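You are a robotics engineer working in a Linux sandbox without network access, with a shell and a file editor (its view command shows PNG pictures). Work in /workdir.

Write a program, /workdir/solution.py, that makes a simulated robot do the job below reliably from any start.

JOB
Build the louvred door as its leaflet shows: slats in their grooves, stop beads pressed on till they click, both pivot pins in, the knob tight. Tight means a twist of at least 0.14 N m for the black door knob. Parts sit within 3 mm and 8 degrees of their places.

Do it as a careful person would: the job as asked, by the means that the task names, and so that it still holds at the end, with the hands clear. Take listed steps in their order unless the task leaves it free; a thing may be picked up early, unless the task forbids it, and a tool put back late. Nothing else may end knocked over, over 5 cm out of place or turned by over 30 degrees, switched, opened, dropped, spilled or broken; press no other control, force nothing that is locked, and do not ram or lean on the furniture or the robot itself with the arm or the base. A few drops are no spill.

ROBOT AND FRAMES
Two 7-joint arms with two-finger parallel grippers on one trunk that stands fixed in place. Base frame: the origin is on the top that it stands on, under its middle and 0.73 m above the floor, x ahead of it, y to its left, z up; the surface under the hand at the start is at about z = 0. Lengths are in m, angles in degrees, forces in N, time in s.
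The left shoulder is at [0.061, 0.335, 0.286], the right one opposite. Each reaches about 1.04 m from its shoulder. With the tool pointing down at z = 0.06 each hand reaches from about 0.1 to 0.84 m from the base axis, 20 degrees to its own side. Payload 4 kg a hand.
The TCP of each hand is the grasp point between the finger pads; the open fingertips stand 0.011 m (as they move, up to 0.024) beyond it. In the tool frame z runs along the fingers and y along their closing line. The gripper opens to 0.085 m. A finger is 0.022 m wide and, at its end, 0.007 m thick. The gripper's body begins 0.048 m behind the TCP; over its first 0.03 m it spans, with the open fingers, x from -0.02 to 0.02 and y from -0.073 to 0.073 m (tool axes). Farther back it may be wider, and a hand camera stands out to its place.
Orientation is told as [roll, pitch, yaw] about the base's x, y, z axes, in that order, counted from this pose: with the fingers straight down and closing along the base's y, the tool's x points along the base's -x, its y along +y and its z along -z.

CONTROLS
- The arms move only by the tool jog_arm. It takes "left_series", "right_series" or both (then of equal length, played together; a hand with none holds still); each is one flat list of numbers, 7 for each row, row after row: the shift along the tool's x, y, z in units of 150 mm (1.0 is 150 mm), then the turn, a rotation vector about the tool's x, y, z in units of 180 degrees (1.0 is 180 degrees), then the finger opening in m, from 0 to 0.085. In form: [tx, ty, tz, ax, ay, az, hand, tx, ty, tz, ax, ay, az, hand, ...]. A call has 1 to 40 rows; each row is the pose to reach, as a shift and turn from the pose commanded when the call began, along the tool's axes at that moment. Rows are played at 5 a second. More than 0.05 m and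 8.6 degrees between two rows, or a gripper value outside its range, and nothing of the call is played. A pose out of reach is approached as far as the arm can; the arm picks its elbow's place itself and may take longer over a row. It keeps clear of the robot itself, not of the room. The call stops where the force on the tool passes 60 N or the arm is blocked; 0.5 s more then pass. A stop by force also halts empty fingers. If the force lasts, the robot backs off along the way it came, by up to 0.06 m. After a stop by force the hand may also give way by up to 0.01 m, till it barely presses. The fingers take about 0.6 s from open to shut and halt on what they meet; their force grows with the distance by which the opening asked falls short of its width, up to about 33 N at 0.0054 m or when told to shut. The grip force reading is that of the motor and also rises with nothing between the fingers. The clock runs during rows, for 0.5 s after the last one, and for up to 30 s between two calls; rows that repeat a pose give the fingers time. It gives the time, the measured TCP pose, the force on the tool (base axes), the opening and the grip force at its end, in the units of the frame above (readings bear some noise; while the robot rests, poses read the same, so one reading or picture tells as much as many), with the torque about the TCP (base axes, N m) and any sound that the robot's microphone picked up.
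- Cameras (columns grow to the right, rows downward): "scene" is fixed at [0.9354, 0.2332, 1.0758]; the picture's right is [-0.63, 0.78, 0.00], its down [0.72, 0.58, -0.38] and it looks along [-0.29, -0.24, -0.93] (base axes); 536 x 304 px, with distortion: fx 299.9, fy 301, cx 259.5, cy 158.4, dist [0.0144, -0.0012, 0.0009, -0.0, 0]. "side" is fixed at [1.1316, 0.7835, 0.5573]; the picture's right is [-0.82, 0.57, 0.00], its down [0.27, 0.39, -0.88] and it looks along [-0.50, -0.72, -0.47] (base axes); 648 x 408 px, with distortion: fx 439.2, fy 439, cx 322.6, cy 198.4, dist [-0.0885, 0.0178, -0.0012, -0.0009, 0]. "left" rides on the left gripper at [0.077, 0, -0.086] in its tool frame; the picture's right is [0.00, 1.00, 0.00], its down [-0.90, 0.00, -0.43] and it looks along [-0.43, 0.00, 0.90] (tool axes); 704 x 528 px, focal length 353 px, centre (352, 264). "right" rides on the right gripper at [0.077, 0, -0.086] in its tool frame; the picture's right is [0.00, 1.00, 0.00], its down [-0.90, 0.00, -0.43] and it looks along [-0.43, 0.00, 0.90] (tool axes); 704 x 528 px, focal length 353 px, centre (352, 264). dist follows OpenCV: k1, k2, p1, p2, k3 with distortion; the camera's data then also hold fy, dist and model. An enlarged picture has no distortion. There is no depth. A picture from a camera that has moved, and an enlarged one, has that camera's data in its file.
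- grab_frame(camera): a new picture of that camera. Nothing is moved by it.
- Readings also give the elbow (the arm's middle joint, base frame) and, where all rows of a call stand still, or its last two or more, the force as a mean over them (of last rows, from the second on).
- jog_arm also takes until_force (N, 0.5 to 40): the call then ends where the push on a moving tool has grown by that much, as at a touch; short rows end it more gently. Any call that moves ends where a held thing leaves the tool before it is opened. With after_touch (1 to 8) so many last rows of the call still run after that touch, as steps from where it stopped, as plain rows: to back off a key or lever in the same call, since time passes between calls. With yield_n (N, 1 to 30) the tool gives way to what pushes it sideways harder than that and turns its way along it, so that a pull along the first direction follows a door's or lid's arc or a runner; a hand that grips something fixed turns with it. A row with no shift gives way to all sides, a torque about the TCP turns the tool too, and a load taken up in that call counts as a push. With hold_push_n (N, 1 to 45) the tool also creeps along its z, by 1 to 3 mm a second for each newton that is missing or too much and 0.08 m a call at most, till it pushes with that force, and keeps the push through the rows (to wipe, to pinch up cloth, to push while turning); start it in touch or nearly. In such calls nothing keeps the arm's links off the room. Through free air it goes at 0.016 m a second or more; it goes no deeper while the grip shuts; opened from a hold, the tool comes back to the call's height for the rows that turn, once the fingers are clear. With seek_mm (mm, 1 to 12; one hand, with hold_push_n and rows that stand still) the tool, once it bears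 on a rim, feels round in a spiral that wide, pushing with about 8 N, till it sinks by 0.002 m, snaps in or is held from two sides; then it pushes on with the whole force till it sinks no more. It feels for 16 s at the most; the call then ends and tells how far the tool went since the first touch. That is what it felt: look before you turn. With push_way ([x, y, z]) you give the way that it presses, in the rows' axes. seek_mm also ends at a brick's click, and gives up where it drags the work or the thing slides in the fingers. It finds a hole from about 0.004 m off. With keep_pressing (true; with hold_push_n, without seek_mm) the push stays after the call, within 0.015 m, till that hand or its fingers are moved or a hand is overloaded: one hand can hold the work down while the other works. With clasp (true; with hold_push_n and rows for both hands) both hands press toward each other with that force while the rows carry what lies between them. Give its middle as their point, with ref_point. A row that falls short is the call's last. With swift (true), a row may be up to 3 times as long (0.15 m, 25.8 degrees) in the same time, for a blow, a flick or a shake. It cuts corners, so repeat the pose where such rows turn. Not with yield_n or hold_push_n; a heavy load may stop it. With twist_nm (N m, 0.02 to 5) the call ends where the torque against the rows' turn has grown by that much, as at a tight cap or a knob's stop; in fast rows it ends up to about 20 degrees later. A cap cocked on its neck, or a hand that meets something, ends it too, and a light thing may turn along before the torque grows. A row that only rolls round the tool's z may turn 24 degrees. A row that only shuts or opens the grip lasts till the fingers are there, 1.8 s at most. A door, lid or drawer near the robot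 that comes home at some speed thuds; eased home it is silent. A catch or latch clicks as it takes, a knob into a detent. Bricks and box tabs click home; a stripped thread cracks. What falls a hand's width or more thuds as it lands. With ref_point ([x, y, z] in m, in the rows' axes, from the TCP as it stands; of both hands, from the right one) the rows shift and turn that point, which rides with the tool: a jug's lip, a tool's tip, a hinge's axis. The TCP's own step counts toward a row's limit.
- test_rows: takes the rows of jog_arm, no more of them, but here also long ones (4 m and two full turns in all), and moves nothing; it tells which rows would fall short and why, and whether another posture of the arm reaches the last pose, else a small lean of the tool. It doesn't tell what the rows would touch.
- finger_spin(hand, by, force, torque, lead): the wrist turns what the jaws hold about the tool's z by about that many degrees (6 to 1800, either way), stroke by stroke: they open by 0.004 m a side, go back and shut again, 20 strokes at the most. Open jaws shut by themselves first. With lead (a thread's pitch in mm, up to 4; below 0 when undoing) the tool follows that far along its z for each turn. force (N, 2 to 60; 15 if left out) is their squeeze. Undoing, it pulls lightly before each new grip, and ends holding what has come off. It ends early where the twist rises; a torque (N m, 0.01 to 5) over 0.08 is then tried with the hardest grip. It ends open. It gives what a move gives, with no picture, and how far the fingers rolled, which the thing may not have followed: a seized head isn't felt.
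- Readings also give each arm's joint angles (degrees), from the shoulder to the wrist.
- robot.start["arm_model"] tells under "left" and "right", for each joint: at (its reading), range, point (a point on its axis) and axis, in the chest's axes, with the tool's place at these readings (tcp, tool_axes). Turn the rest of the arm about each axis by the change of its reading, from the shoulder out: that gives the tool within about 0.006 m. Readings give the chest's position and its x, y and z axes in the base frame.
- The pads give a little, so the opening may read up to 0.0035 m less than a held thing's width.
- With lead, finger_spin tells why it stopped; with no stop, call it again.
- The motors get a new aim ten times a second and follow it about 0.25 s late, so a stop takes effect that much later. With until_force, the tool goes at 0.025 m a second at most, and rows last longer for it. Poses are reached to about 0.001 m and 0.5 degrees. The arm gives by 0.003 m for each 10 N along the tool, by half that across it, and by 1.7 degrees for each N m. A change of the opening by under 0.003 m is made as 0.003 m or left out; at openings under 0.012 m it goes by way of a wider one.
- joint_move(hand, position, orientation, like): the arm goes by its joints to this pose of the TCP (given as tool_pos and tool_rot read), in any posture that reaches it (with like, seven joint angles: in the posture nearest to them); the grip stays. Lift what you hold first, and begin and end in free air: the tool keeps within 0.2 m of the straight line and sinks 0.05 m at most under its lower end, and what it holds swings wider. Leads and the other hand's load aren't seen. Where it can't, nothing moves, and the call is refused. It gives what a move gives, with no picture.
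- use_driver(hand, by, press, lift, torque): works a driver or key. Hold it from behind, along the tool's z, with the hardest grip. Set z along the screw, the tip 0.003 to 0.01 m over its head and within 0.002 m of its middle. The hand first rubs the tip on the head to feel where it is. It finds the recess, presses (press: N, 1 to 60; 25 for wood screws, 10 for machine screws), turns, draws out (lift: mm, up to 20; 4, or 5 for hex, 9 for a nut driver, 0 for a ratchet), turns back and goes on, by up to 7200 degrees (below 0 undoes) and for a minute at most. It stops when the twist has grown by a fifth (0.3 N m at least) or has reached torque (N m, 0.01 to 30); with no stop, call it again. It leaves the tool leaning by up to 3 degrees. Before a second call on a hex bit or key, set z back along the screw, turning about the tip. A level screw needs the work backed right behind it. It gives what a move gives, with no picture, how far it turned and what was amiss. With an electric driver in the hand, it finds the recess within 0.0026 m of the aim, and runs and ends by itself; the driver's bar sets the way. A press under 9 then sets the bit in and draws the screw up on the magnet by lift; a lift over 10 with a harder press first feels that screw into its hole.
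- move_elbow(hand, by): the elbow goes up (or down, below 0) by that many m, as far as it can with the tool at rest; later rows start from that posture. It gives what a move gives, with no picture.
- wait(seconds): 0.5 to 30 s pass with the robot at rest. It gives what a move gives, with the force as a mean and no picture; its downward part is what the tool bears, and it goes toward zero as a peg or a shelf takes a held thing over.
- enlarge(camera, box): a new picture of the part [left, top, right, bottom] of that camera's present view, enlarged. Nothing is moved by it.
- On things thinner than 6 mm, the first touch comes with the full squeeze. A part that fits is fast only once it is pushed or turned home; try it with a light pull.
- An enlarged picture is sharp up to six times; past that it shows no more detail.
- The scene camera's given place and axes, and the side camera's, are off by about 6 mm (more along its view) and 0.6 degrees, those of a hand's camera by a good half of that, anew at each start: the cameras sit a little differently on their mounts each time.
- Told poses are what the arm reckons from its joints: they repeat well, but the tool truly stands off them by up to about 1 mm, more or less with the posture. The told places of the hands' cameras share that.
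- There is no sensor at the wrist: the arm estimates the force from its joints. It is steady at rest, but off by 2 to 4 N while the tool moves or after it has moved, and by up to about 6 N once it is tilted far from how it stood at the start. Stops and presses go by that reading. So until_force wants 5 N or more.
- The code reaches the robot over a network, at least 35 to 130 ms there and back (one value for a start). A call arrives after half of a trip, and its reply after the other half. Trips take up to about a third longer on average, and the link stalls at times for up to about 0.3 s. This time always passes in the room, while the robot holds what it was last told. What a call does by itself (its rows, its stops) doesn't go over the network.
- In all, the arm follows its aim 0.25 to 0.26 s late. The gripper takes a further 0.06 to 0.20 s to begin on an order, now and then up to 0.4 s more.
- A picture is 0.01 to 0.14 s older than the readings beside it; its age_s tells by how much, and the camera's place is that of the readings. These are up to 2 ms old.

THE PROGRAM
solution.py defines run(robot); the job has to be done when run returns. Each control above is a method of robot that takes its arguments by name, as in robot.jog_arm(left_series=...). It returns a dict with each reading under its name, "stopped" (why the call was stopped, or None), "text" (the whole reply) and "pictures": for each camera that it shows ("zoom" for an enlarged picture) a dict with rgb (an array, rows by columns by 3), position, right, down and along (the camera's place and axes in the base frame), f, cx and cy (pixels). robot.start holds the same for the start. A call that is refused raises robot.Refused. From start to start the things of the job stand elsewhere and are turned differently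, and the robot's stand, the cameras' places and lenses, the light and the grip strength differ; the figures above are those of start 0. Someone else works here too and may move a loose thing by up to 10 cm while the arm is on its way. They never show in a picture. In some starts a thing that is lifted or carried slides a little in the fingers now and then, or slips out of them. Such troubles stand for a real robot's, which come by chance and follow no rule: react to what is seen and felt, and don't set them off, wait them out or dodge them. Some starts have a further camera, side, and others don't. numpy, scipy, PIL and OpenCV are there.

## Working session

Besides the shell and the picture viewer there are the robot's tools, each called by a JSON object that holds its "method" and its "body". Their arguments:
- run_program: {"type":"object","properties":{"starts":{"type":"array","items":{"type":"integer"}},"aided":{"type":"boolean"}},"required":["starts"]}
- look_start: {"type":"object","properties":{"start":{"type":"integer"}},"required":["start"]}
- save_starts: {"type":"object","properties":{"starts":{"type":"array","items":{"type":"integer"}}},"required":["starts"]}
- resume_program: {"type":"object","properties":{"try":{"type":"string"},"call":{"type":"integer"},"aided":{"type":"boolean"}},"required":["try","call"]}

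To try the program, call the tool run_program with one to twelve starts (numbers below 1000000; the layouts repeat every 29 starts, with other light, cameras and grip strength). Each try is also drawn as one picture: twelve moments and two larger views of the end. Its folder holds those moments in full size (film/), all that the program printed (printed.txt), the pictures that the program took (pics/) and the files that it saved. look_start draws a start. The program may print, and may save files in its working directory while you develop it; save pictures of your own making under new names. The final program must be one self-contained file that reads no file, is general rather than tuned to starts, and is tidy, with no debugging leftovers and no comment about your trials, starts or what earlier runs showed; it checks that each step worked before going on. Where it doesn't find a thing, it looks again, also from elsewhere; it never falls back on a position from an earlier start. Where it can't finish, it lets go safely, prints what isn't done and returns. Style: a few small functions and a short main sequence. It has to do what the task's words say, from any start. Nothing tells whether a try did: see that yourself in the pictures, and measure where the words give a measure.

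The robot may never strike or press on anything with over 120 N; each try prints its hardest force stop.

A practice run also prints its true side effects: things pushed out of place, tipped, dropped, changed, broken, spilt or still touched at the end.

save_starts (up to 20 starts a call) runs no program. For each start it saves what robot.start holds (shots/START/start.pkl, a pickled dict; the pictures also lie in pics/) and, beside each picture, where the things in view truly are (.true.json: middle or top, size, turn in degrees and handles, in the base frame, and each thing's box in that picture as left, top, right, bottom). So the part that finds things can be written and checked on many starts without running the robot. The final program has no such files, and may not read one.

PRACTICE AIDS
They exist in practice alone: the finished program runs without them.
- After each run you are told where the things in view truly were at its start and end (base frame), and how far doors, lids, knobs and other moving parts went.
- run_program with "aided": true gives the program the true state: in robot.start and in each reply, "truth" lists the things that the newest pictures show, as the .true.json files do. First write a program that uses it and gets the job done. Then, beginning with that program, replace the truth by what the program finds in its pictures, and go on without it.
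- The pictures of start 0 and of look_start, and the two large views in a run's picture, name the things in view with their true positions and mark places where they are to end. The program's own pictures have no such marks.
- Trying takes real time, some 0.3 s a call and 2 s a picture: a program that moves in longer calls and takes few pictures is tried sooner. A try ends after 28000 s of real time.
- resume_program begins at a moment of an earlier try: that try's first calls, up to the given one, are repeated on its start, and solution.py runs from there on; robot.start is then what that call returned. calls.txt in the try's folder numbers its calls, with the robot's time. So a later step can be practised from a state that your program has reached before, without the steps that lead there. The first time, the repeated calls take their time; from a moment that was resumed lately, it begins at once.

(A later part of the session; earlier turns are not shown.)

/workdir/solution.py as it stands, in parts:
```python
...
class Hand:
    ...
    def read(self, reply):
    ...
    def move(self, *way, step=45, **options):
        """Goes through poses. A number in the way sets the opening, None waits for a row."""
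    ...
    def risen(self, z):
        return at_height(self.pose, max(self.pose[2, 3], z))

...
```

```bash
cd /workdir; cat dev/p4_knob.py dev/hook.py dev/run_e.py dev/dv.py dev/pl.sh dev/mont.py
```

```text
# ---------------------------------------------------------------- choosing a grip

# What stands on the table, as boxes in the door's axes: x from, x to, |y| from, |y| to, top.
FIXTURES = np.array([(-900, 900, -1, 900, 0), (-135, 215, -1, 440, 12), (-112, 112, -1, 216, 72),
                     (-110, 50, 240, 425, 45), (165, 195, 45, 400, 31), (95, 117, 308, 360, 38)], float)


def clearance(hand, pose, opening):
    """How far the fingers stay from the fixtures."""
    corners = np.array(gripper_shape(opening))
    mixes = (corners[:, :, None] + corners[:, None]) / 2
    x, y, z = apply(inv(hand.door) @ pose, mixes.reshape(-1, 1, 3)).T
    x0, x1, y0, y1, top = FIXTURES.T[..., None]
    return np.max([x0 - x, x - x1, y0 - abs(y), abs(y) - y1, z - top], axis=0).min()


def best_grip(hand, grips, opening):
    """The first of the grips that is within reach and has room; else the one with the most room."""
    grips = [grip for grip in grips if hand.reaches(shift(z=50) @ grip)]
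    if not grips:
        raise Trouble(f"a part is out of the {hand.side} arm's reach")
    return max(grips, key=lambda grip: min(clearance(hand, grip, opening), 6))


def survey(hand):
    """A picture of the hand's half of the table from high above."""
    pose = hand.door @ shift(90, hand.sign * 170, 250) @ turn(Y, -25) @ down(180)
    hand.go(hand.risen(130), OPEN, pose)
    return hand.look()


# ---------------------------------------------------------------- knob

STEM_UP, STEM_DOWN = shift(z=32) @ turn(X, 180), np.eye(4)


def dark_spots(view, door):
    """Where something black lies beside the door, the likeliest place first."""
    xs, ys = np.arange(-130, 440, 2.0), np.arange(-600, 600, 2.0)
    rgb, seen = plan_view(view, door, 22, xs, ys)
    level = cv2.GaussianBlur(np.log(rgb[..., 0] + 10), (0, 0), 3)
    around = cv2.morphologyEx(level, cv2.MORPH_CLOSE, cv2.getStructuringElement(cv2.MORPH_ELLIPSE, (29, 29)))
    score = (around - level) * cv2.erode(np.uint8(seen), np.ones((9, 9)))
    score[np.ix_(abs(xs) < 108, abs(ys) < 213)] = 0
    for _ in range(4):
        i, j = np.unravel_index(score.argmax(), score.shape)
        log('spot', xs[i], ys[j], score[i, j])
        cv2.circle(score, (int(j), int(i)), 18, 0, -1)
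        yield door @ shift(xs[i], ys[j], 6)


def sight_knob(view, guess):
    return locate([view], KNOB, guess, (8, 8, 6, 0.1, 0.1, 0.01), (16, 10, 5, 2), darkness, spacing=3)


def fetch_knob(hand, knob):
    def plan(knob):
        return best_grip(hand, [shift(*knob[:3, 3]) @ shift(z=-10 + lean / 8) @ turn(Z, yaw) @ turn(Y, -lean) @ down(180)
                                for lean in range(0, 45, 4) for yaw in sorted(range(-90, 91, 15), key=abs)], 34)
    grip = plan(knob)
    hand.go(50, at_height(grip @ shift(z=-55), 130), grip @ shift(z=-55))
    view = hand.look()
    save('knob_near', dict(view=view, door=hand.door, knob=knob))
    knob, share = sight_knob(view, knob)
    log('knob', as_six(inv(hand.door) @ knob), share)
    if share < 0.6:
        raise Trouble("knob moved")
    grip = plan(knob)
    hand.go(34, grip @ shift(z=-25), grip, step=15)
    hand.move(0)
    held = inv(hand.pose) @ knob
    log('grip', hand.opening, as_six(held))
    hand.go(hand.pose @ shift(z=-60), at_height(hand.pose @ shift(z=-60), 130))
    view = hand.look()
    found, share = locate([view], KNOB, hand.pose @ held, (2, 2, 2, 4, 4, 0.01), (10, 5, 2), darkness, spacing=3)
    save('knob_held', dict(view=view, pose=hand.pose, held=held))
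    log('held', as_six(inv(hand.pose @ held) @ found), share, hand.opening)
    if hand.opening < 8:
        raise Trouble("knob lost")
    return held


def find_knob(hands):
    for hand in hands:
        view = survey(hand)
        save('survey_' + hand.side, dict(view=view, door=hand.door))
        park(hand)
        for spot in dark_spots(view, hand.door):
            knob, share = sight_knob(view, spot @ STEM_UP)
            log('knob', as_six(inv(hand.door) @ knob), share)
            if share > 0.7:
                return knob
    raise Trouble("no knob")


def hand_over(giver, taker, held):
    s = giver.sign
    middle = shift(giver.door[0, 3] - 40, 0, 300)
    offer = middle @ turn(X, -s * 90) @ turn(Y, -np.degrees(np.arccos(min(held[2, 2], 1)))) @ down(180)
    take = offer @ held
    take = shift(*apply(take, 15 * Z)) @ turn(X, s * 90) @ down(-s * 90)
    taker.go(54, taker.risen(300), take @ shift(z=-120))
    giver.go(shift(0, s * 100, 250) @ at_height(middle, 0) @ down(180), offer)
    taker.go(take @ shift(z=-45), take, step=20)
    taker.move(0)
    log('taken', taker.opening, taker.force)
    knob = giver.pose @ held
    giver.move(40, None, None)
    held = inv(taker.pose) @ knob
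    giver.go(shift(0, s * 60, 0) @ giver.pose, step=20)
    log('held', as_six(held))
    return held


def stand_knob(hand, held):
    place = hand.door @ shift(-30, hand.sign * 320, 12)
    grip = place @ shift(z=15) @ down(180)
    hand.go(at_height(grip, 200), shift(z=15) @ grip)
    view = hand.look()
    found, share = locate([view], KNOB, hand.pose @ held, (2, 2, 2, 4, 4, 0.01), (10, 5, 2), darkness, spacing=3)
    save('knob_held2', dict(view=view, pose=hand.pose, held=held))
    log('held', as_six(inv(hand.pose @ held) @ found), share, hand.opening)
    hand.move(shift(z=-8) @ grip, step=3, until_force=6)
    log('down', as_six(inv(grip) @ hand.pose), hand.force)
    hand.move(44, None, None)
    hand.go(shift(z=45) @ grip)
    return place


def turn_knob_over(hands):
    knob = find_knob(hands)
    giver, taker = sorted(hands, key=lambda hand: norm(knob[:3, 3] - hand.shoulder))
    held = hand_over(giver, taker, fetch_knob(giver, knob))
    park(giver)
    knob = stand_knob(taker, held)
    park(taker)
    return taker, knob


def screw_knob(hand, knob):
    hand.go(hand.risen(130), 54, hand.door @ shift(0, 0, 120) @ down(180))
    view = hand.look()
    door = sight_door(hand, view)
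    save('stud', dict(view=view, door=door, pose=hand.pose))
    stud, share = locate([view], STUD, door, (1, 1, 0.3, 0.01, 0.01, 0.01), (4, 2), None, spacing=2)
    log('stud', as_six(inv(door) @ stud), share)
    grip = shift(*knob[:3, 3]) @ shift(z=13) @ down(180)
    hand.go(at_height(grip, 120), shift(z=45) @ grip)
    view = hand.look()
    found, share = sight_knob(view, knob)
    save('knob_stood', dict(view=view, knob=knob))
    log('stood', as_six(inv(knob) @ found), share)
    if share < 0.6:
        raise Trouble("knob moved")
    knob = found
    grip = shift(*knob[:3, 3]) @ shift(z=13) @ down(180)
    hand.go(44, shift(z=20) @ grip, grip, step=15)
    hand.move(0)
    held = inv(hand.pose) @ shift(*knob[:3, 3])
    log('grip', hand.opening, as_six(held))
    home = shift(*apply(door, DOOR_TOP * Z))
    hand.go(hand.risen(110), home @ shift(z=30) @ inv(held), home @ shift(z=22) @ inv(held))
    view = hand.look()
    save('knob_ready', dict(view=view, pose=hand.pose, held=held, door=door))
    found, share = locate([view], KNOB, hand.pose @ held, (2, 2, 2, 4, 4, 0.01), (10, 5, 2), darkness, spacing=3)
    log('held', as_six(inv(hand.pose @ held) @ found), share, hand.opening)
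    if hand.opening < 20:
        raise Trouble("knob lost")
    held = inv(hand.pose) @ shift(*found[:3, 3])
    hand.go(home @ shift(z=15) @ inv(held), step=5)
    hand.press(-Z, 6, 8)
    log('on', as_six(inv(home) @ hand.pose @ held), hand.force)
    if (inv(home) @ hand.pose @ held)[2, 3] > 7:
        hand.press(-Z, 8, 3, seek_mm=3)
        log('on', as_six(inv(home) @ hand.pose @ held), hand.force)
    for n in range(5):
        r = hand.read(hand.robot.finger_spin(hand=hand.side, by=720, force=20, torque=0.25, lead=1.0))
        log([l for l in r['text'].splitlines() if not l.startswith(('left_', 'right_', 'chest'))])
        log('spun', as_six(inv(home) @ hand.pose @ held), hand.force, r[hand.side + '_torque'])
        if r['stopped']: break
    hand.go(50, None, shift(z=40) @ hand.pose)
    view = hand.look()
    save('knob_end', dict(view=view, door=door))
    found, share = sight_knob(view, home)
    log('knob', as_six(inv(home) @ found), share)


import pickle, time as _time
np.set_printoptions(precision=2, suppress=True, linewidth=200)
def log(*a): print(*[round(float(v), 2) if isinstance(v, (float, np.floating)) else v for v in a])
def save(name, d):
    d = dict(d)
    for k, v in d.items():
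        if isinstance(v, View):
            d[k] = dict(v.__dict__); d[k]['rgb'] = v.rgb.astype(np.float16)
    pickle.dump(d, open(name + '.pkl', 'wb'))
_move = Hand.move
def _logged(self, *way, **kw):
    r = _move(self, *way, **kw)
    extra = [l for l in r['text'].split('\n') if not l.startswith(('left_', 'right_', 'time', 'chest', 'hardest press', 'left joints', 'right joints', 'stops so far'))]
    if extra or r['stopped']: print('   !', self.side, r['time'], extra, self.force)
    return r
Hand.move = _logged
def keep(hands, name='state'):
    pickle.dump([(h.lens, h.door, h.grip) for h in hands], open(name + '.pkl', 'wb'))
def restore(robot, path):
    st = pickle.load(open(path, 'rb')); s0 = pickle.load(open('/workdir/shots/0/start.pkl', 'rb'))
    robot.start.setdefault('arm_model', s0['arm_model'])
    robot.start['pictures'] = {**s0['pictures'], **robot.start.get('pictures', {})}
    hands = [Hand(robot, 'left'), Hand(robot, 'right')]
    for h, s in zip(hands, st): h.lens, h.door, h.grip = s
    hands[0].fitted = hands[1].fitted = []
    return hands


def guarded(hand, step, *args):
    log('==', step.__name__, hand.side, [a for a in args if np.ndim(a) == 0 and not isinstance(a, Hand)], hand.reply['time'])
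    try:
        return step(*args)
    except Trouble as trouble:
        log('TROUBLE', trouble, hand.reply['time'])
        hand.look()
        hand.robot.grab_frame(camera='scene')
        raise SystemExit


def run(robot):
    try:
        whole(robot)
    except SystemExit:
        pass


def whole(robot):
    left, right = hands = Hand(robot, "left"), Hand(robot, "right")
    left.fitted = right.fitted = []
    door = find_door(robot, hands)
    log('coarse', as_six(door))
    for hand in (right, left):
        calibrate(hand, door)
        if hand is right: park(hand)
    keep(hands)
    for hand in hands:
        for k in range(6):
            guarded(hand, fit_slat, hand, k)
        park(hand)
    got = guarded(left, turn_knob_over, hands)
    for hand in hands:
        guarded(hand, fit_bead, hand, 125, -83)
        guarded(hand, fit_bead, hand, 320, 83)
        park(hand)
    for hand in hands:
        guarded(hand, fit_pin, hand)
        park(hand)
    if got:
        guarded(got[0], screw_knob, *got)
        park(got[0])
import sys,glob,pickle,json,time; sys.path.insert(0,'/workdir/dev')
import builtins
src=''.join(open(f).read() for f in sorted(glob.glob('/workdir/dev/p[0-9]_*.py')))
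exec(src)
np.set_printoptions(precision=2,suppress=True,linewidth=200)
def log(*a): print(*[round(float(v), 2) if isinstance(v, (float, np.floating)) else v for v in a])
def save(*a): pass
def rd(f):
    d=pickle.load(open(f,'rb'))
    for k,v in d.items():
        if isinstance(v,dict) and 'rgb' in v:
            w=View.__new__(View); w.__dict__.update(v); w.rgb=w.rgb.astype(np.float32); d[k]=w
    return d
def pic(f):
    d=json.load(open(f[:-4]+'.json')); d['rgb']=cv2.imread(f)[:,:,::-1].copy(); return d
def draw(view,items,crop=None,s=2,spacing=6,blockers=False):
    im=cv2.resize(np.clip(view.rgb,0,255).astype(np.uint8)[:,:,::-1].copy(),None,fx=s,fy=s,interpolation=cv2.INTER_CUBIC)
    for (shape,pose,*hid),col in zip(items,[(0,0,255),(0,255,0),(255,0,0),(0,255,255)]*9):
        p,n=outline(view,shape,pose,spacing,*hid)
        for u in view.project(apply(pose,p)): cv2.circle(im,tuple(int(round(v)) for v in (u+.5)*s-.5),1,col,-1)
    if blockers:
        for b in view.blockers:
            q=view.project(b); q=q[np.isfinite(q[:,0])]; cv2.polylines(im,[((q[hull(q)[0]]+.5)*s).astype(np.int32)],True,(255,255,0))
    if crop: im=im[int(crop[1]*s):int(crop[3]*s),int(crop[0]*s):int(crop[2]*s)]
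    return im
def sheet(ims,cols,out='/workdir/m.png'):
    h=max(i.shape[0] for i in ims); w=max(i.shape[1] for i in ims)
    ims=[np.pad(i,((0,h-i.shape[0]),(0,w-i.shape[1]),(0,0))) for i in ims]
    while len(ims)%cols: ims.append(np.zeros_like(ims[0]))
    cv2.imwrite(out,np.vstack([np.hstack(ims[i:i+cols]) for i in range(0,len(ims),cols)]))
#!/bin/bash
# compact print log
grep -v "^   ! [a-z]* [0-9.]* \['hardest press[^']*', 'stops so far: [0-9]*'\]" /workdir/runs/$1/printed.txt | sed -e "s/'hardest press of base, trunk or arm so far: [0-9]* N', 'stops so far: [0-9]*'//; s/; the commanded pose[^]]*//" | cut -c1-${2:-200}
import sys, cv2, numpy as np
# usage: mont.py out cols width files...
out, cols, w = sys.argv[1], int(sys.argv[2]), int(sys.argv[3])
ims=[]
for f in sys.argv[4:]:
    i=cv2.imread(f); h=int(w*0.75)
    s=min(w/i.shape[1],h/i.shape[0]); i=cv2.resize(i,None,fx=s,fy=s,interpolation=cv2.INTER_AREA if s<1 else cv2.INTER_CUBIC)
    c=np.zeros((h,w,3),np.uint8); c[:min(h,i.shape[0]),:min(w,i.shape[1])]=i[:h,:w]
    cv2.putText(c,f.split('/')[-1][:-4],(4,14),0,0.45,(0,255,255),1); ims.append(c)
while len(ims)%cols: ims.append(np.zeros_like(ims[0]))
cv2.imwrite(out,np.vstack([np.hstack(ims[i:i+cols]) for i in range(0,len(ims),cols)]))
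```

```bash
cd /workdir; dev/pl.sh 014_start6 220 | tail -30; ls runs/014_start6 runs/014_start6/pics runs/014_start6/film; tail -12 runs/014_start6/calls.txt
```

```text
door [-0.52 -0.2   0.21  0.01  0.    0.16] 0.98
ready 6.1 [-0.25 -0.25]
in [ 0.24 -0.06  0.24 -0.31 -0.02 -0.  ] [-1.5 -0.1  0.5] [-0.25 -0.25] [-18.0, 53.8, -43.6, 106.3, -6.5, 1.1, -3.4] 0.54
home [ 0.02 -0.16 -1.08 -0.33 -0.06 -0.01] 0.78
== fit_slat left [3] 102.0
rack 3 [-0.38 -0.25  0.36  0.06 -0.    0.09] 1.0 [-0.  0.]
grip 6.1 [-0.03  0.84  0.17 -0.3  -0.   -0.17] [-0.25 -0.25]
door [-0.72 -0.42  0.34 -0.01  0.01  0.09] 0.97
ready 6.1 [-0.   -0.25]
in [-0.56 -0.33 -0.28 -0.12  0.02 -0.01] [0.8 0.  0.1] [-0.25 -0.5 ] [-22.2, 54.4, -45.3, 107.1, -8.0, 2.5, 0.7] 0.53
home [ 0.27  0.09  0.61 -0.49 -0.38 -0.03] 0.75
== fit_slat left [4] 116.9
rack 4 [-0.44 -0.31  0.44  0.09 -0.    0.  ] 1.0 [-0.  0.]
grip 6.1 [-0.01 -0.    0.05  0.4  -0.   -0.26] [-0.25 -0.25]
door [-0.84 -0.33  0.02  0.01  0.01  0.07] 0.92
ready 6.1 [-0.   -0.75]
in [-0.08 -0.53  0.48  0.08  0.17  0.05] [-1.3 -0.8  0. ] [-0.75 -0.25] [-24.7, 53.8, -45.0, 107.4, -9.0, 4.0, 3.3] 0.54
home [ 0.19  0.31 -1.4   0.27 -0.73 -0.03] 0.78
== fit_slat left [5] 132.3
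rack 5 [-0.62 -0.5   0.38  0.07 -0.    0.07] 1.0 [-0.25  0.  ]
grip 6.1 [-0.36  0.22  0.61  0.32 -0.1   0.28] [-0.  0.]
door [-0.91 -0.61  0.37 -0.01  0.01  0.06] 0.9
ready 6.1 [-0.  0.]
in [ 0.12 -0.23  0.19  0.13  0.14  0.15] [-0.1 -0.1 -0.5] [-0.  0.] [-29.0, 53.9, -46.5, 107.5, -6.0, 6.4, 3.5] 0.54
home [-0.13 -0.03  0.61  0.23  0.11  0.02] 0.78
== fit_slat right [0] 36.8
rack 0 [-0.41  0.4   0.42 -0.06 -0.   -0.  ] 1.0 [-0.25  0.  ]
grip 6.1 [ 0.35  0.81  0.06  0.06 -0.   -0.  ] [17.75  0.  ]
   ! right 158.8 ['stopped in row 4 (right hand): the held thing left the tool] [-0.6 -1.3  2. ]
TROUBLE the right hand was stopped: stopped in row 4 (right hand): the held thing left the tool
runs/014_start6:
calib_left.pkl
calib_right.pkl
calls.txt
film
film.png
grip_left0.pkl
grip_left1.pkl
grip_left2.pkl
grip_left3.pkl
grip_left4.pkl
grip_left5.pkl
grip_right0.pkl
in_left0.pkl
in_left1.pkl
in_left2.pkl
in_left3.pkl
in_left4.pkl
in_left5.pkl
out_left0.pkl
out_left1.pkl
out_left2.pkl
out_left3.pkl
out_left4.pkl
out_left5.pkl
pics
printed.txt
rack_left0.pkl
rack_left1.pkl
rack_left2.pkl
rack_left3.pkl
rack_left4.pkl
rack_left5.pkl
rack_right0.pkl
ready_left0.pkl
ready_left1.pkl
ready_left2.pkl
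ready_left3.pkl
ready_left4.pkl
ready_left5.pkl
solution.py
state.pkl

runs/014_start6/film:
00_0s.png
01_14s.png
02_29s.png
03_43s.png
04_59s.png
05_70s.png
06_90s.png
07_100s.png
08_114s.png
09_129s.png
10_154s.png
11_159s.png

runs/014_start6/pics:
000_left.json
000_left.png
000_right.json
000_right.png
000_scene.json
000_scene.png
000_side.json
000_side.png
005_scene.json
005_scene.png
007_right.json
007_right.png
010_right.json
010_right.png
012_right.json
012_right.png
015_right.json
015_right.png
017_right.json
017_right.png
021_left.json
021_left.png
024_left.json
024_left.png
026_left.json
026_left.png
029_left.json
029_left.png
031_left.json
031_left.png
034_left.json
034_left.png
037_left.json
037_left.png
040_left.json
040_left.png
042_left.json
042_left.png
046_left.json
046_left.png
048_left.json
048_left.png
052_left.json
052_left.png
054_left.json
054_left.png
057_left.json
057_left.png
060_left.json
060_left.png
063_left.json
063_left.png
066_left.json
066_left.png
069_left.json
069_left.png
071_left.json
071_left.png
075_left.json
075_left.png
077_left.json
077_left.png
081_left.json
081_left.png
083_left.json
083_left.png
086_left.json
086_left.png
089_left.json
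089_left.png
092_left.json
092_left.png
095_left.json
095_left.png
097_left.json
097_left.png
100_left.json
100_left.png
103_left.json
103_left.png
105_left.json
105_left.png
109_left.json
109_left.png
111_left.json
111_left.png
114_left.json
114_left.png
117_left.json
117_left.png
121_right.json
121_right.png
124_right.json
124_right.png
126_right.json
126_right.png
127_scene.json
127_scene.png
94 146.1 s jog_arm
95 147.8 s jog_arm
96 147.9 s grab_frame
97 151.2 s jog_arm
98 154.2 s jog_arm
99 154.3 s grab_frame
100 155.8 s jog_arm
101 157.1 s jog_arm
102 157.2 s grab_frame
103 158.8 s jog_arm
104 159.1 s grab_frame
105 159.2 s grab_frame
```

```bash
cd /workdir; python dev/mont.py m.png 2 700 runs/014_start6/pics/121_right.png runs/014_start6/pics/124_right.png runs/014_start6/pics/126_right.png runs/014_start6/pics/127_scene.png
```

```text
(no output)
```

View /workdir/m.png

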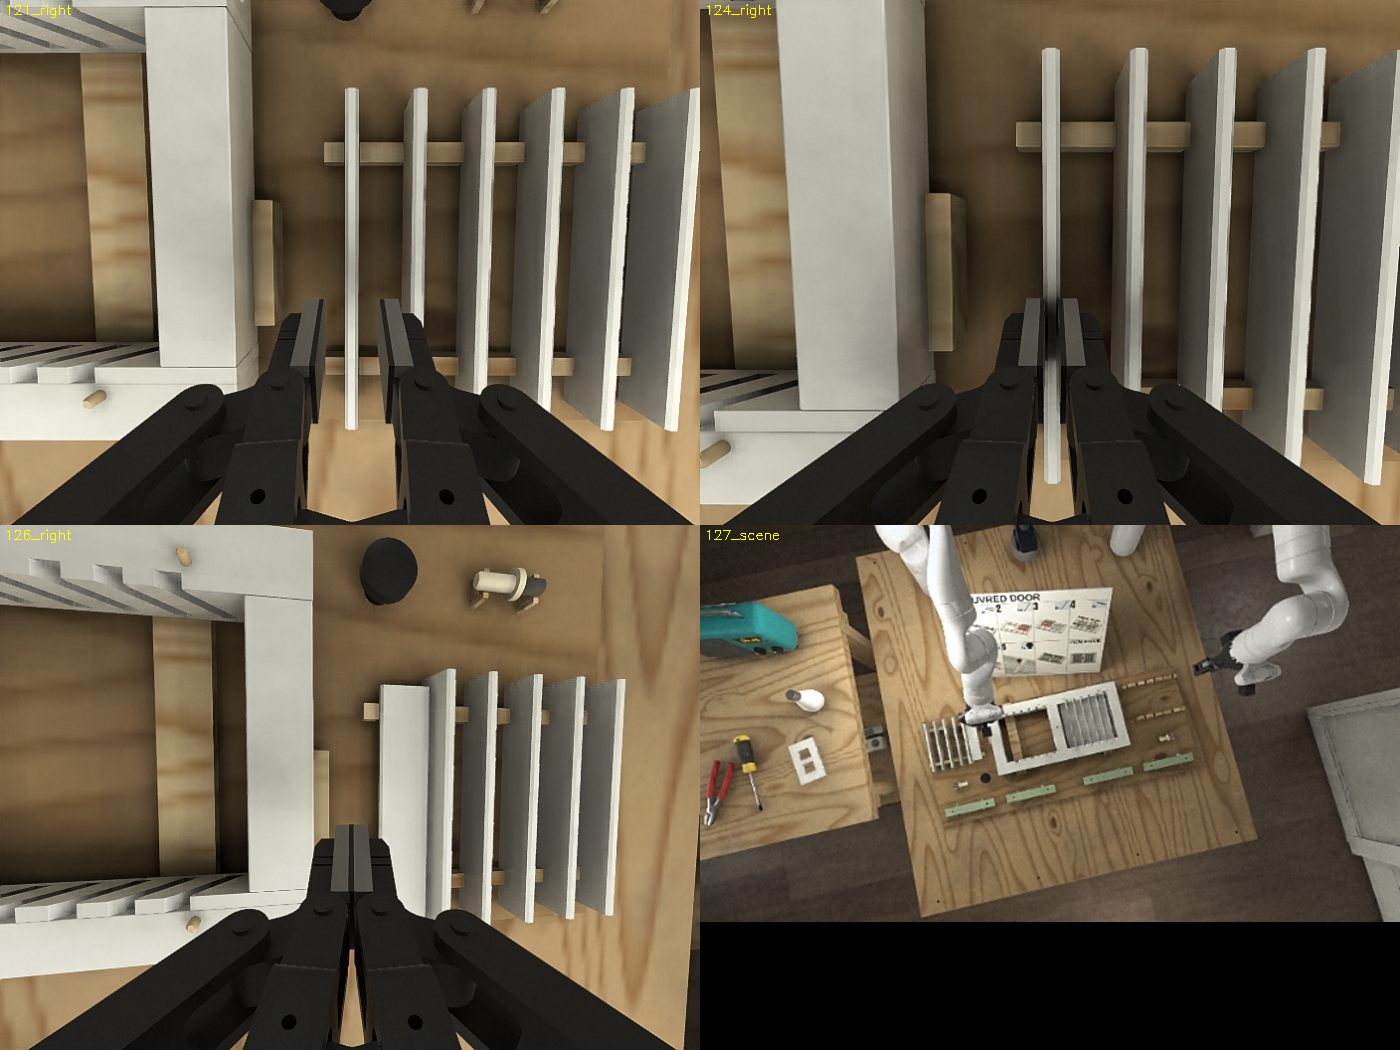

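```bash
cd /workdir
python - <<'E'
s=open('dev/run_e.py').read()
s=s.replace("""        raise SystemExit
""","""        hand.move(hand.risen(125), 40, None)
""")
open('dev/run_e.py','w').write(s)
E
cat dev/p[1-9]_*.py dev/hook.py dev/run_e.py > solution.py
```

```text
(no output)
```

{"method": "run_program", "body": {"starts": [1,2,3,5]}}

```text
start 1: the program ran to its end; ended at 400 s after 267 calls; force stops 0; side effects: none; picture: runs/015_start1/film.png
truly, at the start (base frame, m): white louvre slat middle [0.505, -0.246, 0.028], turned -180.0 degrees; white louvre slat middle [0.505, -0.276, 0.028], turned -180.0 degrees; white louvre slat middle [0.505, -0.306, 0.028], turned -180.0 degrees; white louvre slat middle [0.505, -0.336, 0.028], turned -180.0 degrees; white louvre slat middle [0.505, -0.366, 0.028], turned -180.0 degrees; white louvre slat middle [0.505, -0.396, 0.028], turned -180.0 degrees; white louvre slat middle [0.505, 0.266, 0.028], turned -180.0 degrees; white louvre slat middle [0.505, 0.296, 0.028], turned -180.0 degrees; white louvre slat middle [0.505, 0.326, 0.028], turned -180.0 degrees; white louvre slat middle [0.505, 0.356, 0.028], turned -180.0 degrees; white louvre slat middle [0.505, 0.386, 0.028], turned -180.0 degrees; white louvre slat middle [0.505, 0.416, 0.028], turned -180.0 degrees; pivot pin middle [0.641, -0.324, 0.029], turned 0.0 degrees; pivot pin middle [0.641, 0.344, 0.029], turned 180.0 degrees; green stop bead middle [0.715, -0.31, 0.025], turned 90.0 degrees; green stop bead middle [0.715, -0.115, 0.025], turned 90.0 degrees
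truly, at the end (base frame, m): white louvre slat middle [0.529, -0.195, 0.043], turned 89.0 degrees; white louvre slat middle [0.53, -0.171, 0.043], turned 89.0 degrees; white louvre slat middle [0.53, -0.147, 0.043], turned 89.0 degrees; white louvre slat middle [0.53, -0.123, 0.043], turned 89.0 degrees; white louvre slat middle [0.531, -0.099, 0.043], turned 89.0 degrees; white louvre slat middle [0.531, -0.075, 0.043], turned 89.0 degrees; white louvre slat middle [0.533, -0.003, 0.043], turned 89.0 degrees; white louvre slat middle [0.533, 0.021, 0.043], turned 89.0 degrees; white louvre slat middle [0.533, 0.045, 0.043], turned 89.0 degrees; white louvre slat middle [0.533, 0.069, 0.043], turned 89.0 degrees; white louvre slat middle [0.534, 0.093, 0.043], turned 89.0 degrees; white louvre slat middle [0.533, 0.117, 0.043], turned 89.0 degrees; pivot pin middle [0.634, -0.373, 0.029], turned -1.0 degrees; pivot pin middle [0.625, 0.167, 0.043], turned -169.0 degrees; green stop bead middle [0.613, -0.136, 0.066], turned 89.0 degrees; green stop bead middle [0.447, -0.134, 0.066], turned 89.0 degrees
0 [   0.      0.     -3.5   127.28 -127.28   -0.  ]
grip 23.9
held [-0.24  0.25 -0.28  0.07  0.26  0.1 ] 0.96 23.9
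above [ 1.02 -0.04 10.43  0.24 -0.24 -0.33] [-0.1 -0.5  0.2]
light [ 0.58 -0.39  1.83 -0.16 -0.14 -0.13] [-1.9  0.5  7. ] 
   ! left 282.3 ['heard: snap'] [-7.8  3.3 26.2]
pressed [ 0.16 -0.29 -0.87 -0.16 -0.34 -0.13] [-7.8  3.3 26.2] heard: snap
lies [ 0.07  0.02  1.37 -0.36  0.36 -0.01] 0.97
== fit_bead left [320, 83] 285.9
pegs [-1.69 -0.54 -0.88 -0.   -0.    0.07] 0.74
bead [-0.27 -0.48 -0.01 -0.03 -0.    0.05] 1.0 [   0.      0.     -3.5   127.28 -127.28   -0.  ]
grip 23.9
held [-1.04  0.97 -0.46  0.13  0.12  0.11] 0.99 23.9
above [ 0.08  0.65 10.3   0.09  0.22 -0.01] [ 0.3 -0.3  1.4]
light [ 0.56  0.15  1.5   0.09  0.02 -0.01] [-3.1  0.4  7.5] 
   ! left 304.3 ['heard: snap'] [-9.2  2.9 26.5]
pressed [ 0.33 -0.62 -1.8  -0.11 -0.18 -0.11] [-9.2  2.9 26.5] heard: snap
lies [ 0.26  0.02  0.87 -0.15 -0.36 -0.02] 1.0
== fit_bead right [125, -83] 246.8
pegs [-1.16  0.05 -0.84  0.   -0.    0.04] 0.71
bead [-0.14 -0.02  0.45  0.03 -0.   -0.09] 1.0 [   0.      0.     -3.5  -127.28 -127.28    0.  ]
grip 23.9
held [ 0.13 -0.12 -0.37 -0.07 -0.21  0.12] 0.99 23.9
above [ 0.55 -0.81 10.84 -0.04 -0.21 -0.1 ] [-0.4 -0.7  1.1]
light [ 0.45 -0.38  1.54  0.06 -0.21 -0.  ] [-2.4 -0.3  7.3] 
   ! right 330.8 ['heard: snap'] [-7.5 -4.2 27.4]
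pressed [-0.11 -0.28 -0.26  0.06 -0.31 -0.  ] [-7.5 -4.2 27.4] heard: snap
lies [-0.15 -0.26  1.07  0.18 -0.19 -0.  ] 1.0
== fit_bead right [320, 83] 334.5
pegs [-1.38 -0.29 -1.15  0.   -0.    0.03] 0.79
bead [-0.15 -0.11  0.15  0.03 -0.    0.01] 0.99 [   0.      0.     -3.5  -127.28 -127.28    0.  ]
grip 23.9
held [-0.55  0.25 -0.51 -0.03  0.22  0.05] 0.99 23.9
above [ 0.16 -0.28 10.49 -0.    0.22  0.04] [-0.3  0.1  2.3]
light [ 0.1  -0.18  2.38 -0.    0.12  0.04] [-1.2 -1.3  4.7] 
   ! right 351.8 ['heard: snap'] [-10.8  -4.3  27.3]
pressed [0.3  0.05 1.08 0.1  0.12 0.04] [-10.8  -4.3  27.3] heard: snap
lies [ 0.09 -0.2   1.55  0.4   0.06 -0.09] 0.99
== fit_pin left [] 312.2
pin [-0.51  0.71  0.26 -0.13 -0.02 -0.  ] 0.99
grip 17.7
door [-0.98 -0.66 -0.72 -0.   -0.    0.05] 0.89
held [-0.49  1.83 -2.58  5.42 -0.11  0.  ] 0.61 17.7
in [ 0.07  0.62 -9.9   0.37 -0.08 -0.2 ] [1.  0.8 0.3]
pushed [  0.81  -6.18  16.99  70.14 -69.21  68.71] [1.2 9.7 2.2]
door [ 0.   -0.82  0.24  0.   -0.    0.04] 0.07
home [-0.  0. -0.  0. -0. -0.] 0.0
== fit_pin right [] 359.5
pin [ 0.  0.  0.  0. -0.  0.] 0.0
TROUBLE pin not in cradle 394.0

start 2: the program ran to its end; ended at 388 s after 266 calls; force stops 0; side effects: none; picture: runs/015_start2/film.png
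truly, at the start (base frame, m): white louvre slat middle [0.555, -0.246, 0.028], turned 180.0 degrees; white louvre slat middle [0.555, -0.276, 0.028], turned 180.0 degrees; white louvre slat middle [0.555, -0.306, 0.028], turned 180.0 degrees; white louvre slat middle [0.555, -0.336, 0.028], turned 180.0 degrees; white louvre slat middle [0.555, -0.366, 0.028], turned 180.0 degrees; white louvre slat middle [0.555, -0.396, 0.028], turned 180.0 degrees; white louvre slat middle [0.555, 0.266, 0.028], turned 180.0 degrees; white louvre slat middle [0.555, 0.296, 0.028], turned 180.0 degrees; white louvre slat middle [0.555, 0.326, 0.028], turned 180.0 degrees; white louvre slat middle [0.555, 0.356, 0.028], turned 180.0 degrees; white louvre slat middle [0.555, 0.386, 0.028], turned 180.0 degrees; white louvre slat middle [0.555, 0.416, 0.028], turned 180.0 degrees; pivot pin middle [0.691, -0.324, 0.029], turned 0.0 degrees; pivot pin middle [0.691, 0.344, 0.029], turned 180.0 degrees; green stop bead middle [0.765, -0.31, 0.025], turned 90.0 degrees; green stop bead middle [0.765, -0.115, 0.025], turned 90.0 degrees
truly, at the end (base frame, m): white louvre slat middle [0.581, -0.194, 0.043], turned 89.0 degrees; white louvre slat middle [0.581, -0.17, 0.043], turned 89.0 degrees; white louvre slat middle [0.581, -0.146, 0.043], turned 89.0 degrees; white louvre slat middle [0.582, -0.122, 0.043], turned 89.0 degrees; white louvre slat middle [0.582, -0.098, 0.043], turned 89.0 degrees; white louvre slat middle [0.583, -0.074, 0.043], turned 89.0 degrees; white louvre slat middle [0.584, -0.002, 0.043], turned 89.0 degrees; white louvre slat middle [0.584, 0.022, 0.043], turned 89.0 degrees; white louvre slat middle [0.585, 0.046, 0.043], turned 89.0 degrees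; white louvre slat middle [0.586, 0.07, 0.043], turned 89.0 degrees; white louvre slat middle [0.586, 0.094, 0.043], turned 89.0 degrees; white louvre slat middle [0.586, 0.118, 0.043], turned 89.0 degrees; pivot pin middle [0.685, -0.372, 0.029], turned -1.0 degrees; pivot pin middle [0.677, 0.168, 0.043], turned -169.0 degrees; green stop bead middle [0.664, -0.136, 0.066], turned 89.0 degrees; green stop bead middle [0.499, -0.133, 0.066], turned 89.0 degrees
9 -124.19    6.51]
grip 24.5
held [ 0.09  0.27 -0.51  0.05  0.39 -0.04] 1.0 24.5
above [ 0.06  0.02 11.62  0.03 -0.11 -0.02] [ 0.2 -0.6  0. ]
   ! left 277.7 ['heard: snap'] [-0.8  1.3  7.5]
light [-0.19  0.22  0.91  0.03  0.29 -0.02] [-0.8  1.3  7.5] heard: snap
pressed [-0.19  0.22  0.91  0.03  0.29 -0.02] [-0.8  1.3  7.5] heard: snap
lies [-0.2   0.35  0.83 -0.19 -0.31 -0.02] 1.0
== fit_bead left [320, 83] 281.4
pegs [-0.91 -1.12 -0.52  0.   -0.   -0.1 ] 0.7
bead [-0.62  0.06  0.33 -0.03 -0.    0.06] 1.0 [   0.     -0.12   -3.5   126.27 -126.27    2.2 ]
grip 24.0
held [ 0.24 -0.26 -0.49  0.05  0.21 -0.28] 1.0 24.0
above [ 0.03  0.09 10.96  0.12 -0.3  -0.02] [ 0.7 -1.  -1.1]
   ! left 295.4 ['heard: snap'] [-2.9  2.9  7.1]
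light [-0.22  0.49  0.46  0.12  0.1   0.08] [-2.9  2.9  7.1] heard: snap
pressed [-0.22  0.49  0.46  0.12  0.1   0.08] [-2.9  2.9  7.1] heard: snap
lies [ 0.08  0.7   0.94 -0.28  0.09  0.03] 1.0
== fit_bead right [125, -83] 244.2
pegs [-1.49  0.42 -0.8   0.   -0.   -0.09] 0.7
bead [-0.63  0.3   0.15  0.03  0.03  0.01] 1.0 [  -0.      0.49   -3.47 -123.13 -123.13   -8.61]
grip 24.5
held [-0.34 -0.05 -0.81 -0.39 -1.15 -0.15] 0.98 24.5
above [ 0.25 -0.02 10.69  0.03 -0.02 -0.05] [ 0.7  2.1 -1. ]
light [ 0.84  0.18  1.62  0.03 -0.52 -0.05] [-0.7 -0.2  6.9] 
   ! right 322.0 ['heard: snap'] [-7.4 -4.1 27.9]
pressed [ 0.43  0.08  0.4   0.03 -0.22 -0.05] [-7.4 -4.1 27.9] heard: snap
lies [ 0.56 -0.15  0.56 -0.23  0.97 -0.05] 0.98
== fit_bead right [320, 83] 325.6
pegs [-1.4  -0.07 -1.1   0.    0.   -0.16] 0.78
bead [-0.77  0.24  0.42  0.03 -0.   -0.03] 1.0 [   0.      0.12   -3.5  -126.27 -126.27   -2.2 ]
grip 24.0
held [ 0.    0.19 -0.8  -0.11  0.04  0.05] 0.99 24.0
above [-0.39 -0.46 11.72 -0.18  0.14  0.08] [-1.   2.6 -1.1]
   ! right 339.9 ['heard: snap'] [-2.1 -0.4  5.5]
light [ 0.28 -0.16  1.12 -0.18 -0.06  0.08] [-2.1 -0.4  5.5] heard: snap
pressed [ 0.28 -0.16  1.12 -0.18 -0.06  0.08] [-2.1 -0.4  5.5] heard: snap
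lies [ 0.32  0.07  1.72  0.49 -0.45  0.1 ] 0.99
== fit_pin left [] 303.1
pin [-0.77  1.14  0.23 -0.08  0.04 -0.  ] 1.0
grip 17.5
door [-0.82 -0.49 -0.47 -0.   -0.    0.07] 0.93
held [ 0.01  5.99  0.05 16.06 -0.26  0.  ] 0.62 17.5
in [  0.79   0.91 -10.87   0.12  -0.03  -0.2 ] [-1.4  1.4  2. ]
pushed [  2.05  -4.42  15.99  70.1  -69.47  68.85] [ 0.3 10.   2.3]
door [ 0.   -0.69  0.01  0.   -0.   -0.01] 0.09
home [0. 0. 0. 0. 0. 0.] 0.0
== fit_pin right [] 347.6
pin [ 0.  0.  0.  0. -0.  0.] 0.0
TROUBLE pin not in cradle 381.6

start 3: the program ran to its end; ended at 363 s after 246 calls; force stops 0; side effects: none; picture: runs/015_start3/film.png
truly, at the start (base frame, m): white louvre slat middle [0.555, -0.296, 0.028], turned 180.0 degrees; white louvre slat middle [0.555, -0.326, 0.028], turned 180.0 degrees; white louvre slat middle [0.555, -0.356, 0.028], turned 180.0 degrees; white louvre slat middle [0.555, -0.386, 0.028], turned 180.0 degrees; white louvre slat middle [0.555, -0.416, 0.028], turned 180.0 degrees; white louvre slat middle [0.555, -0.446, 0.028], turned 180.0 degrees; white louvre slat middle [0.555, 0.216, 0.028], turned 180.0 degrees; white louvre slat middle [0.555, 0.246, 0.028], turned 180.0 degrees; white louvre slat middle [0.555, 0.276, 0.028], turned 180.0 degrees; white louvre slat middle [0.555, 0.306, 0.028], turned 180.0 degrees; white louvre slat middle [0.555, 0.336, 0.028], turned 180.0 degrees; white louvre slat middle [0.555, 0.366, 0.028], turned 180.0 degrees; pivot pin middle [0.691, -0.374, 0.029], turned 0.0 degrees; pivot pin middle [0.691, 0.294, 0.029], turned 180.0 degrees; green stop bead middle [0.765, -0.36, 0.025], turned 90.0 degrees; green stop bead middle [0.765, -0.165, 0.025], turned 90.0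 degrees
truly, at the end (base frame, m): white louvre slat middle [0.58, -0.246, 0.043], turned 89.0 degrees; white louvre slat middle [0.58, -0.222, 0.043], turned 89.0 degrees; white louvre slat middle [0.581, -0.198, 0.043], turned 89.0 degrees; white louvre slat middle [0.581, -0.174, 0.043], turned 89.0 degrees; white louvre slat middle [0.582, -0.15, 0.043], turned 89.0 degrees; white louvre slat middle [0.583, -0.126, 0.043], turned 89.0 degrees; white louvre slat middle [0.584, -0.054, 0.043], turned 89.0 degrees; white louvre slat middle [0.584, -0.03, 0.043], turned 89.0 degrees; white louvre slat middle [0.585, -0.006, 0.043], turned 89.0 degrees; white louvre slat middle [0.584, 0.018, 0.043], turned 89.0 degrees; white louvre slat middle [0.585, 0.042, 0.043], turned 89.0 degrees; white louvre slat middle [0.585, 0.066, 0.043], turned 89.0 degrees; pivot pin middle [0.685, -0.422, 0.029], turned -1.0 degrees; pivot pin middle [0.677, 0.116, 0.043], turned -169.0 degrees; green stop bead middle [0.664, -0.187, 0.066], turned 89.0 degrees; green stop bead middle [0.762, -0.215, 0.025], turned 89.0 degrees
05 -0.53 -0.08 -0.01] 0.77
== turn_knob_over left [] 146.2
spot 130.0 20.0 0.84
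knob [135.38  14.18  52.86 179.99   0.     0.  ] 0.84
knob [133.83  16.01  56.51 179.98  -0.06   0.  ] 0.36
TROUBLE knob moved 249.8
== fit_bead left [125, -83] 256.0
pegs [-0.97 -0.53 -0.98 -0.   -0.   -0.07] 0.71
   ! left 262.4 ['stopped in row 8 (right hand): the arm was blocked (hand on the other arm); the commanded pose is now the measured one'] [ 2.3 -3.  10.8]
TROUBLE the left hand was stopped: stopped in row 8 (right hand): the arm was blocked (hand on the other arm); the commanded pose is now the measured one 262.4
== fit_bead left [320, 83] 264.1
pegs [-1.06 -0.21 -0.74 -0.   -0.    0.02] 0.72
bead [-0.35  0.62  0.26 -0.03 -0.   -0.01] 0.99 [  -0.     -0.12   -3.5   126.27 -126.27    2.2 ]
grip 24.0
held [-0.09  0.2  -0.45 -0.    0.22 -0.04] 1.0 24.0
above [ 0.36  0.81 10.75  0.27  0.12  0.02] [-0.1 -0.6 -1.9]
light [0.76 0.14 1.45 0.07 0.12 0.02] [-3.   1.   7.2] 
   ! left 282.6 ['heard: snap'] [-10.1   5.5  27.4]
pressed [ 0.36 -0.33 -2.65  0.17  0.12  0.02] [-10.1   5.5  27.4] heard: snap
lies [-0.14  0.78  0.64 -0.19  0.22  0.  ] 1.0
== fit_bead right [125, -83] 253.8
   ! right 296.0 ['stopped in row 2 (right hand): the held thing left the tool; the commanded pose is now the measured one'] [-1.2 -1.   0.6]
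TROUBLE the right hand was stopped: stopped in row 2 (right hand): the held thing left the tool; the commanded pose is now the measured one 296.0
== fit_bead right [320, 83] 298.2
pegs [-1.81 -2.6  -1.51  0.    0.    0.17] 0.69
bead [-0.23 -1.2   0.39  0.03  0.    0.08] 0.93 [   0.      0.     -3.5  -127.28 -127.28    0.  ]
grip 24.0
held [ 0.25  0.01 -0.77  0.02 -0.3  -0.02] 0.95 24.0
above [-0.19 -0.13 10.63 -0.15  0.1  -0.21] [ 0.  -0.9  0.8]
light [ 0.69 -0.3   2.53 -0.05 -0.1  -0.11] [-5.4 -1.   7.5] 
   ! right 315.4 ['heard: snap'] [-13.5  -4.2  28.1]
pressed [ 0.49 -0.06  0.53  0.05 -0.1  -0.11] [-13.5  -4.2  28.1] heard: snap
lies [-0.07 -0.06  2.81  1.09  0.56 -0.09] 0.9
== fit_pin left [] 290.8
pin [-1.07  1.19  0.86 -0.13  0.13  0.  ] 0.95
grip 17.5
door [-1.07 -1.19  0.66  0.   -0.    0.07] 0.63
held [-0.02  0.49  0.55 -1.55 -0.01  0.  ] 0.79 17.5
in [ -0.09  -0.   -10.51   0.17   0.06   0.  ] [0.4 0.1 0.2]
pushed [  3.05  -4.46  16.4   70.11 -69.5   69.02] [ 1.8 11.1  3.1]
door [-0.   -1.6  -0.07 -0.    0.   -0.  ] 0.08
home [ 0.  0. -0.  0.  0. -0.] 0.0
== fit_pin right [] 323.4
pin [ 0. -0.  0.  0.  0.  0.] 0.0
TROUBLE pin not in cradle 357.3

start 5: the program ran to its end; ended at 384 s after 265 calls; force stops 0; side effects: none; picture: runs/015_start5/film.png
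truly, at the start (base frame, m): white louvre slat middle [0.555, -0.296, 0.028], turned 180.0 degrees; white louvre slat middle [0.555, -0.326, 0.028], turned 180.0 degrees; white louvre slat middle [0.555, -0.356, 0.028], turned 180.0 degrees; white louvre slat middle [0.555, -0.386, 0.028], turned 180.0 degrees; white louvre slat middle [0.555, -0.416, 0.028], turned 180.0 degrees; white louvre slat middle [0.555, -0.446, 0.028], turned 180.0 degrees; white louvre slat middle [0.555, 0.216, 0.028], turned 180.0 degrees; white louvre slat middle [0.555, 0.246, 0.028], turned 180.0 degrees; white louvre slat middle [0.555, 0.276, 0.028], turned 180.0 degrees; white louvre slat middle [0.555, 0.306, 0.028], turned 180.0 degrees; white louvre slat middle [0.555, 0.336, 0.028], turned 180.0 degrees; white louvre slat middle [0.555, 0.366, 0.028], turned 180.0 degrees; pivot pin middle [0.691, -0.374, 0.029], turned 0.0 degrees; pivot pin middle [0.691, 0.294, 0.029], turned 180.0 degrees; green stop bead middle [0.765, -0.36, 0.025], turned 90.0 degrees; green stop bead middle [0.765, -0.165, 0.025], turned 90.0 degrees
truly, at the end (base frame, m): white louvre slat middle [0.581, -0.244, 0.043], turned 89.0 degrees; white louvre slat middle [0.581, -0.22, 0.043], turned 89.0 degrees; white louvre slat middle [0.581, -0.196, 0.043], turned 89.0 degrees; white louvre slat middle [0.581, -0.172, 0.043], turned 89.0 degrees; white louvre slat middle [0.582, -0.148, 0.043], turned 89.0 degrees; white louvre slat middle [0.583, -0.124, 0.043], turned 89.0 degrees; white louvre slat middle [0.584, -0.052, 0.043], turned 89.0 degrees; white louvre slat middle [0.584, -0.028, 0.043], turned 89.0 degrees; white louvre slat middle [0.585, -0.004, 0.043], turned 89.0 degrees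; white louvre slat middle [0.585, 0.02, 0.043], turned 89.0 degrees; white louvre slat middle [0.586, 0.044, 0.043], turned 89.0 degrees; white louvre slat middle [0.585, 0.068, 0.043], turned 89.0 degrees; pivot pin middle [0.684, -0.422, 0.029], turned -1.0 degrees; pivot pin middle [0.677, 0.118, 0.043], turned -168.0 degrees; green stop bead middle [0.664, -0.185, 0.066], turned 89.0 degrees; green stop bead middle [0.498, -0.182, 0.066], turned 89.0 degrees
  -3.47  123.13 -123.13    8.61]
grip 24.8
held [-0.68  0.17 -0.64 -0.2   0.09 -0.08] 0.96 24.8
above [ 0.77  0.61 10.48 -0.22  0.12 -0.45] [1.  0.2 0. ]
light [ 0.5  -0.14  1.88 -0.62  0.02 -0.35] [-1.5  1.4  6. ] 
   ! left 267.7 ['heard: snap'] [-8.7  6.4 27.6]
pressed [ 0.44  0.41  0.29 -0.22 -0.08 -0.25] [-8.7  6.4 27.6] heard: snap
lies [ 0.2   0.55  0.85 -0.24 -0.17  0.02] 0.99
== fit_bead left [320, 83] 271.2
pegs [-1.24 -0.41 -0.56 -0.   -0.    0.01] 0.71
bead [ 0.   -0.38  0.48 -0.03 -0.   -0.04] 0.96 [   0.     -0.12   -3.5   126.27 -126.27    2.2 ]
grip 23.9
held [ 0.2   1.08 -0.69 -0.12  0.31 -0.04] 1.0 23.9
above [ 0.27 -0.08 10.35 -0.14  0.3  -0.09] [ 0.1 -1.3 -1.3]
light [ 0.67 -0.08  1.85 -0.14  0.3  -0.09] [-1.3  0.4  7.1] 
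   ! left 288.8 ['heard: snap'] [-9.2  3.4 25.7]
pressed [ 0.51 -0.32 -2.05 -0.24  0.2  -0.09] [-9.2  3.4 25.7] heard: snap
lies [ 0.22  0.47  1.28 -0.82 -0.4  -0.05] 1.0
== fit_bead right [125, -83] 247.3
pegs [-1.03  0.12 -0.92  0.   -0.    0.  ] 0.73
bead [-0.37  0.87  0.51  0.03 -0.01  0.02] 0.99 [   0.      0.24   -3.49 -125.24 -125.24   -4.37]
grip 24.4
held [ 0.46 -0.4  -0.34 -0.01 -0.45 -0.15] 0.99 24.4
above [ 0.25  0.9  10.59 -0.28 -0.05 -0.03] [-0.4 -1.7  1.4]
light [ 0.53  0.24  2.39 -0.18 -0.25 -0.03] [-2.  -2.9  6. ] 
   ! right 315.5 ['heard: snap'] [-8.1 -7.3 27.2]
pressed [ 0.12  0.    1.08 -0.28  0.05  0.07] [-8.1 -7.3 27.2] heard: snap
lies [ 0.41  0.27  1.35  0.36 -1.18 -0.02] 0.99
== fit_bead right [320, 83] 319.4
pegs [-1.05  0.42 -0.92  0.   -0.   -0.02] 0.75
bead [-0.09  0.44  0.61  0.03 -0.    0.04] 1.0 [   0.      0.     -3.5  -127.28 -127.28    0.  ]
grip 23.9
held [-0.05 -0.12 -0.51  0.04  0.4  -0.06] 0.99 23.9
above [ 0.19 -0.27 11.32 -0.43 -0.1  -0.09] [-0.3 -2.1  2.2]
light [ 0.46 -0.4   2.82 -0.23 -0.    0.11] [ 0.  -1.4  4.2] 
   ! right 336.4 ['heard: snap'] [-9.5 -4.3 28. ]
pressed [ 0.19 -0.26  1.12 -0.13 -0.1   0.11] [-9.5 -4.3 28. ] heard: snap
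lies [-0.19 -0.31  1.6   0.59 -0.64  0.08] 0.99
== fit_pin left [] 297.3
pin [-0.51  1.65  0.58 -0.15 -0.07  0.  ] 0.98
grip 17.6
door [-0.7  -0.16 -0.27 -0.   -0.   -0.02] 0.86
held [ 0.18  7.31  1.23 16.01 -0.3   0.  ] 0.7 17.6
in [ -0.15   0.69 -11.36   0.35  -0.05   0.1 ] [ 0.8 -0.9  1.9]
pushed [  1.93  -6.03  16.27  70.11 -69.3   68.44] [0.5 8.1 2.4]
door [-0.   -1.14  0.01  0.    0.    0.  ] 0.02
home [-0.  0.  0. -0.  0. -0.] 0.0
== fit_pin right [] 344.1
pin [-1.33 -0.09 -4.96  0.   -0.2  -0.  ] 0.04
TROUBLE pin not in cradle 377.8
```

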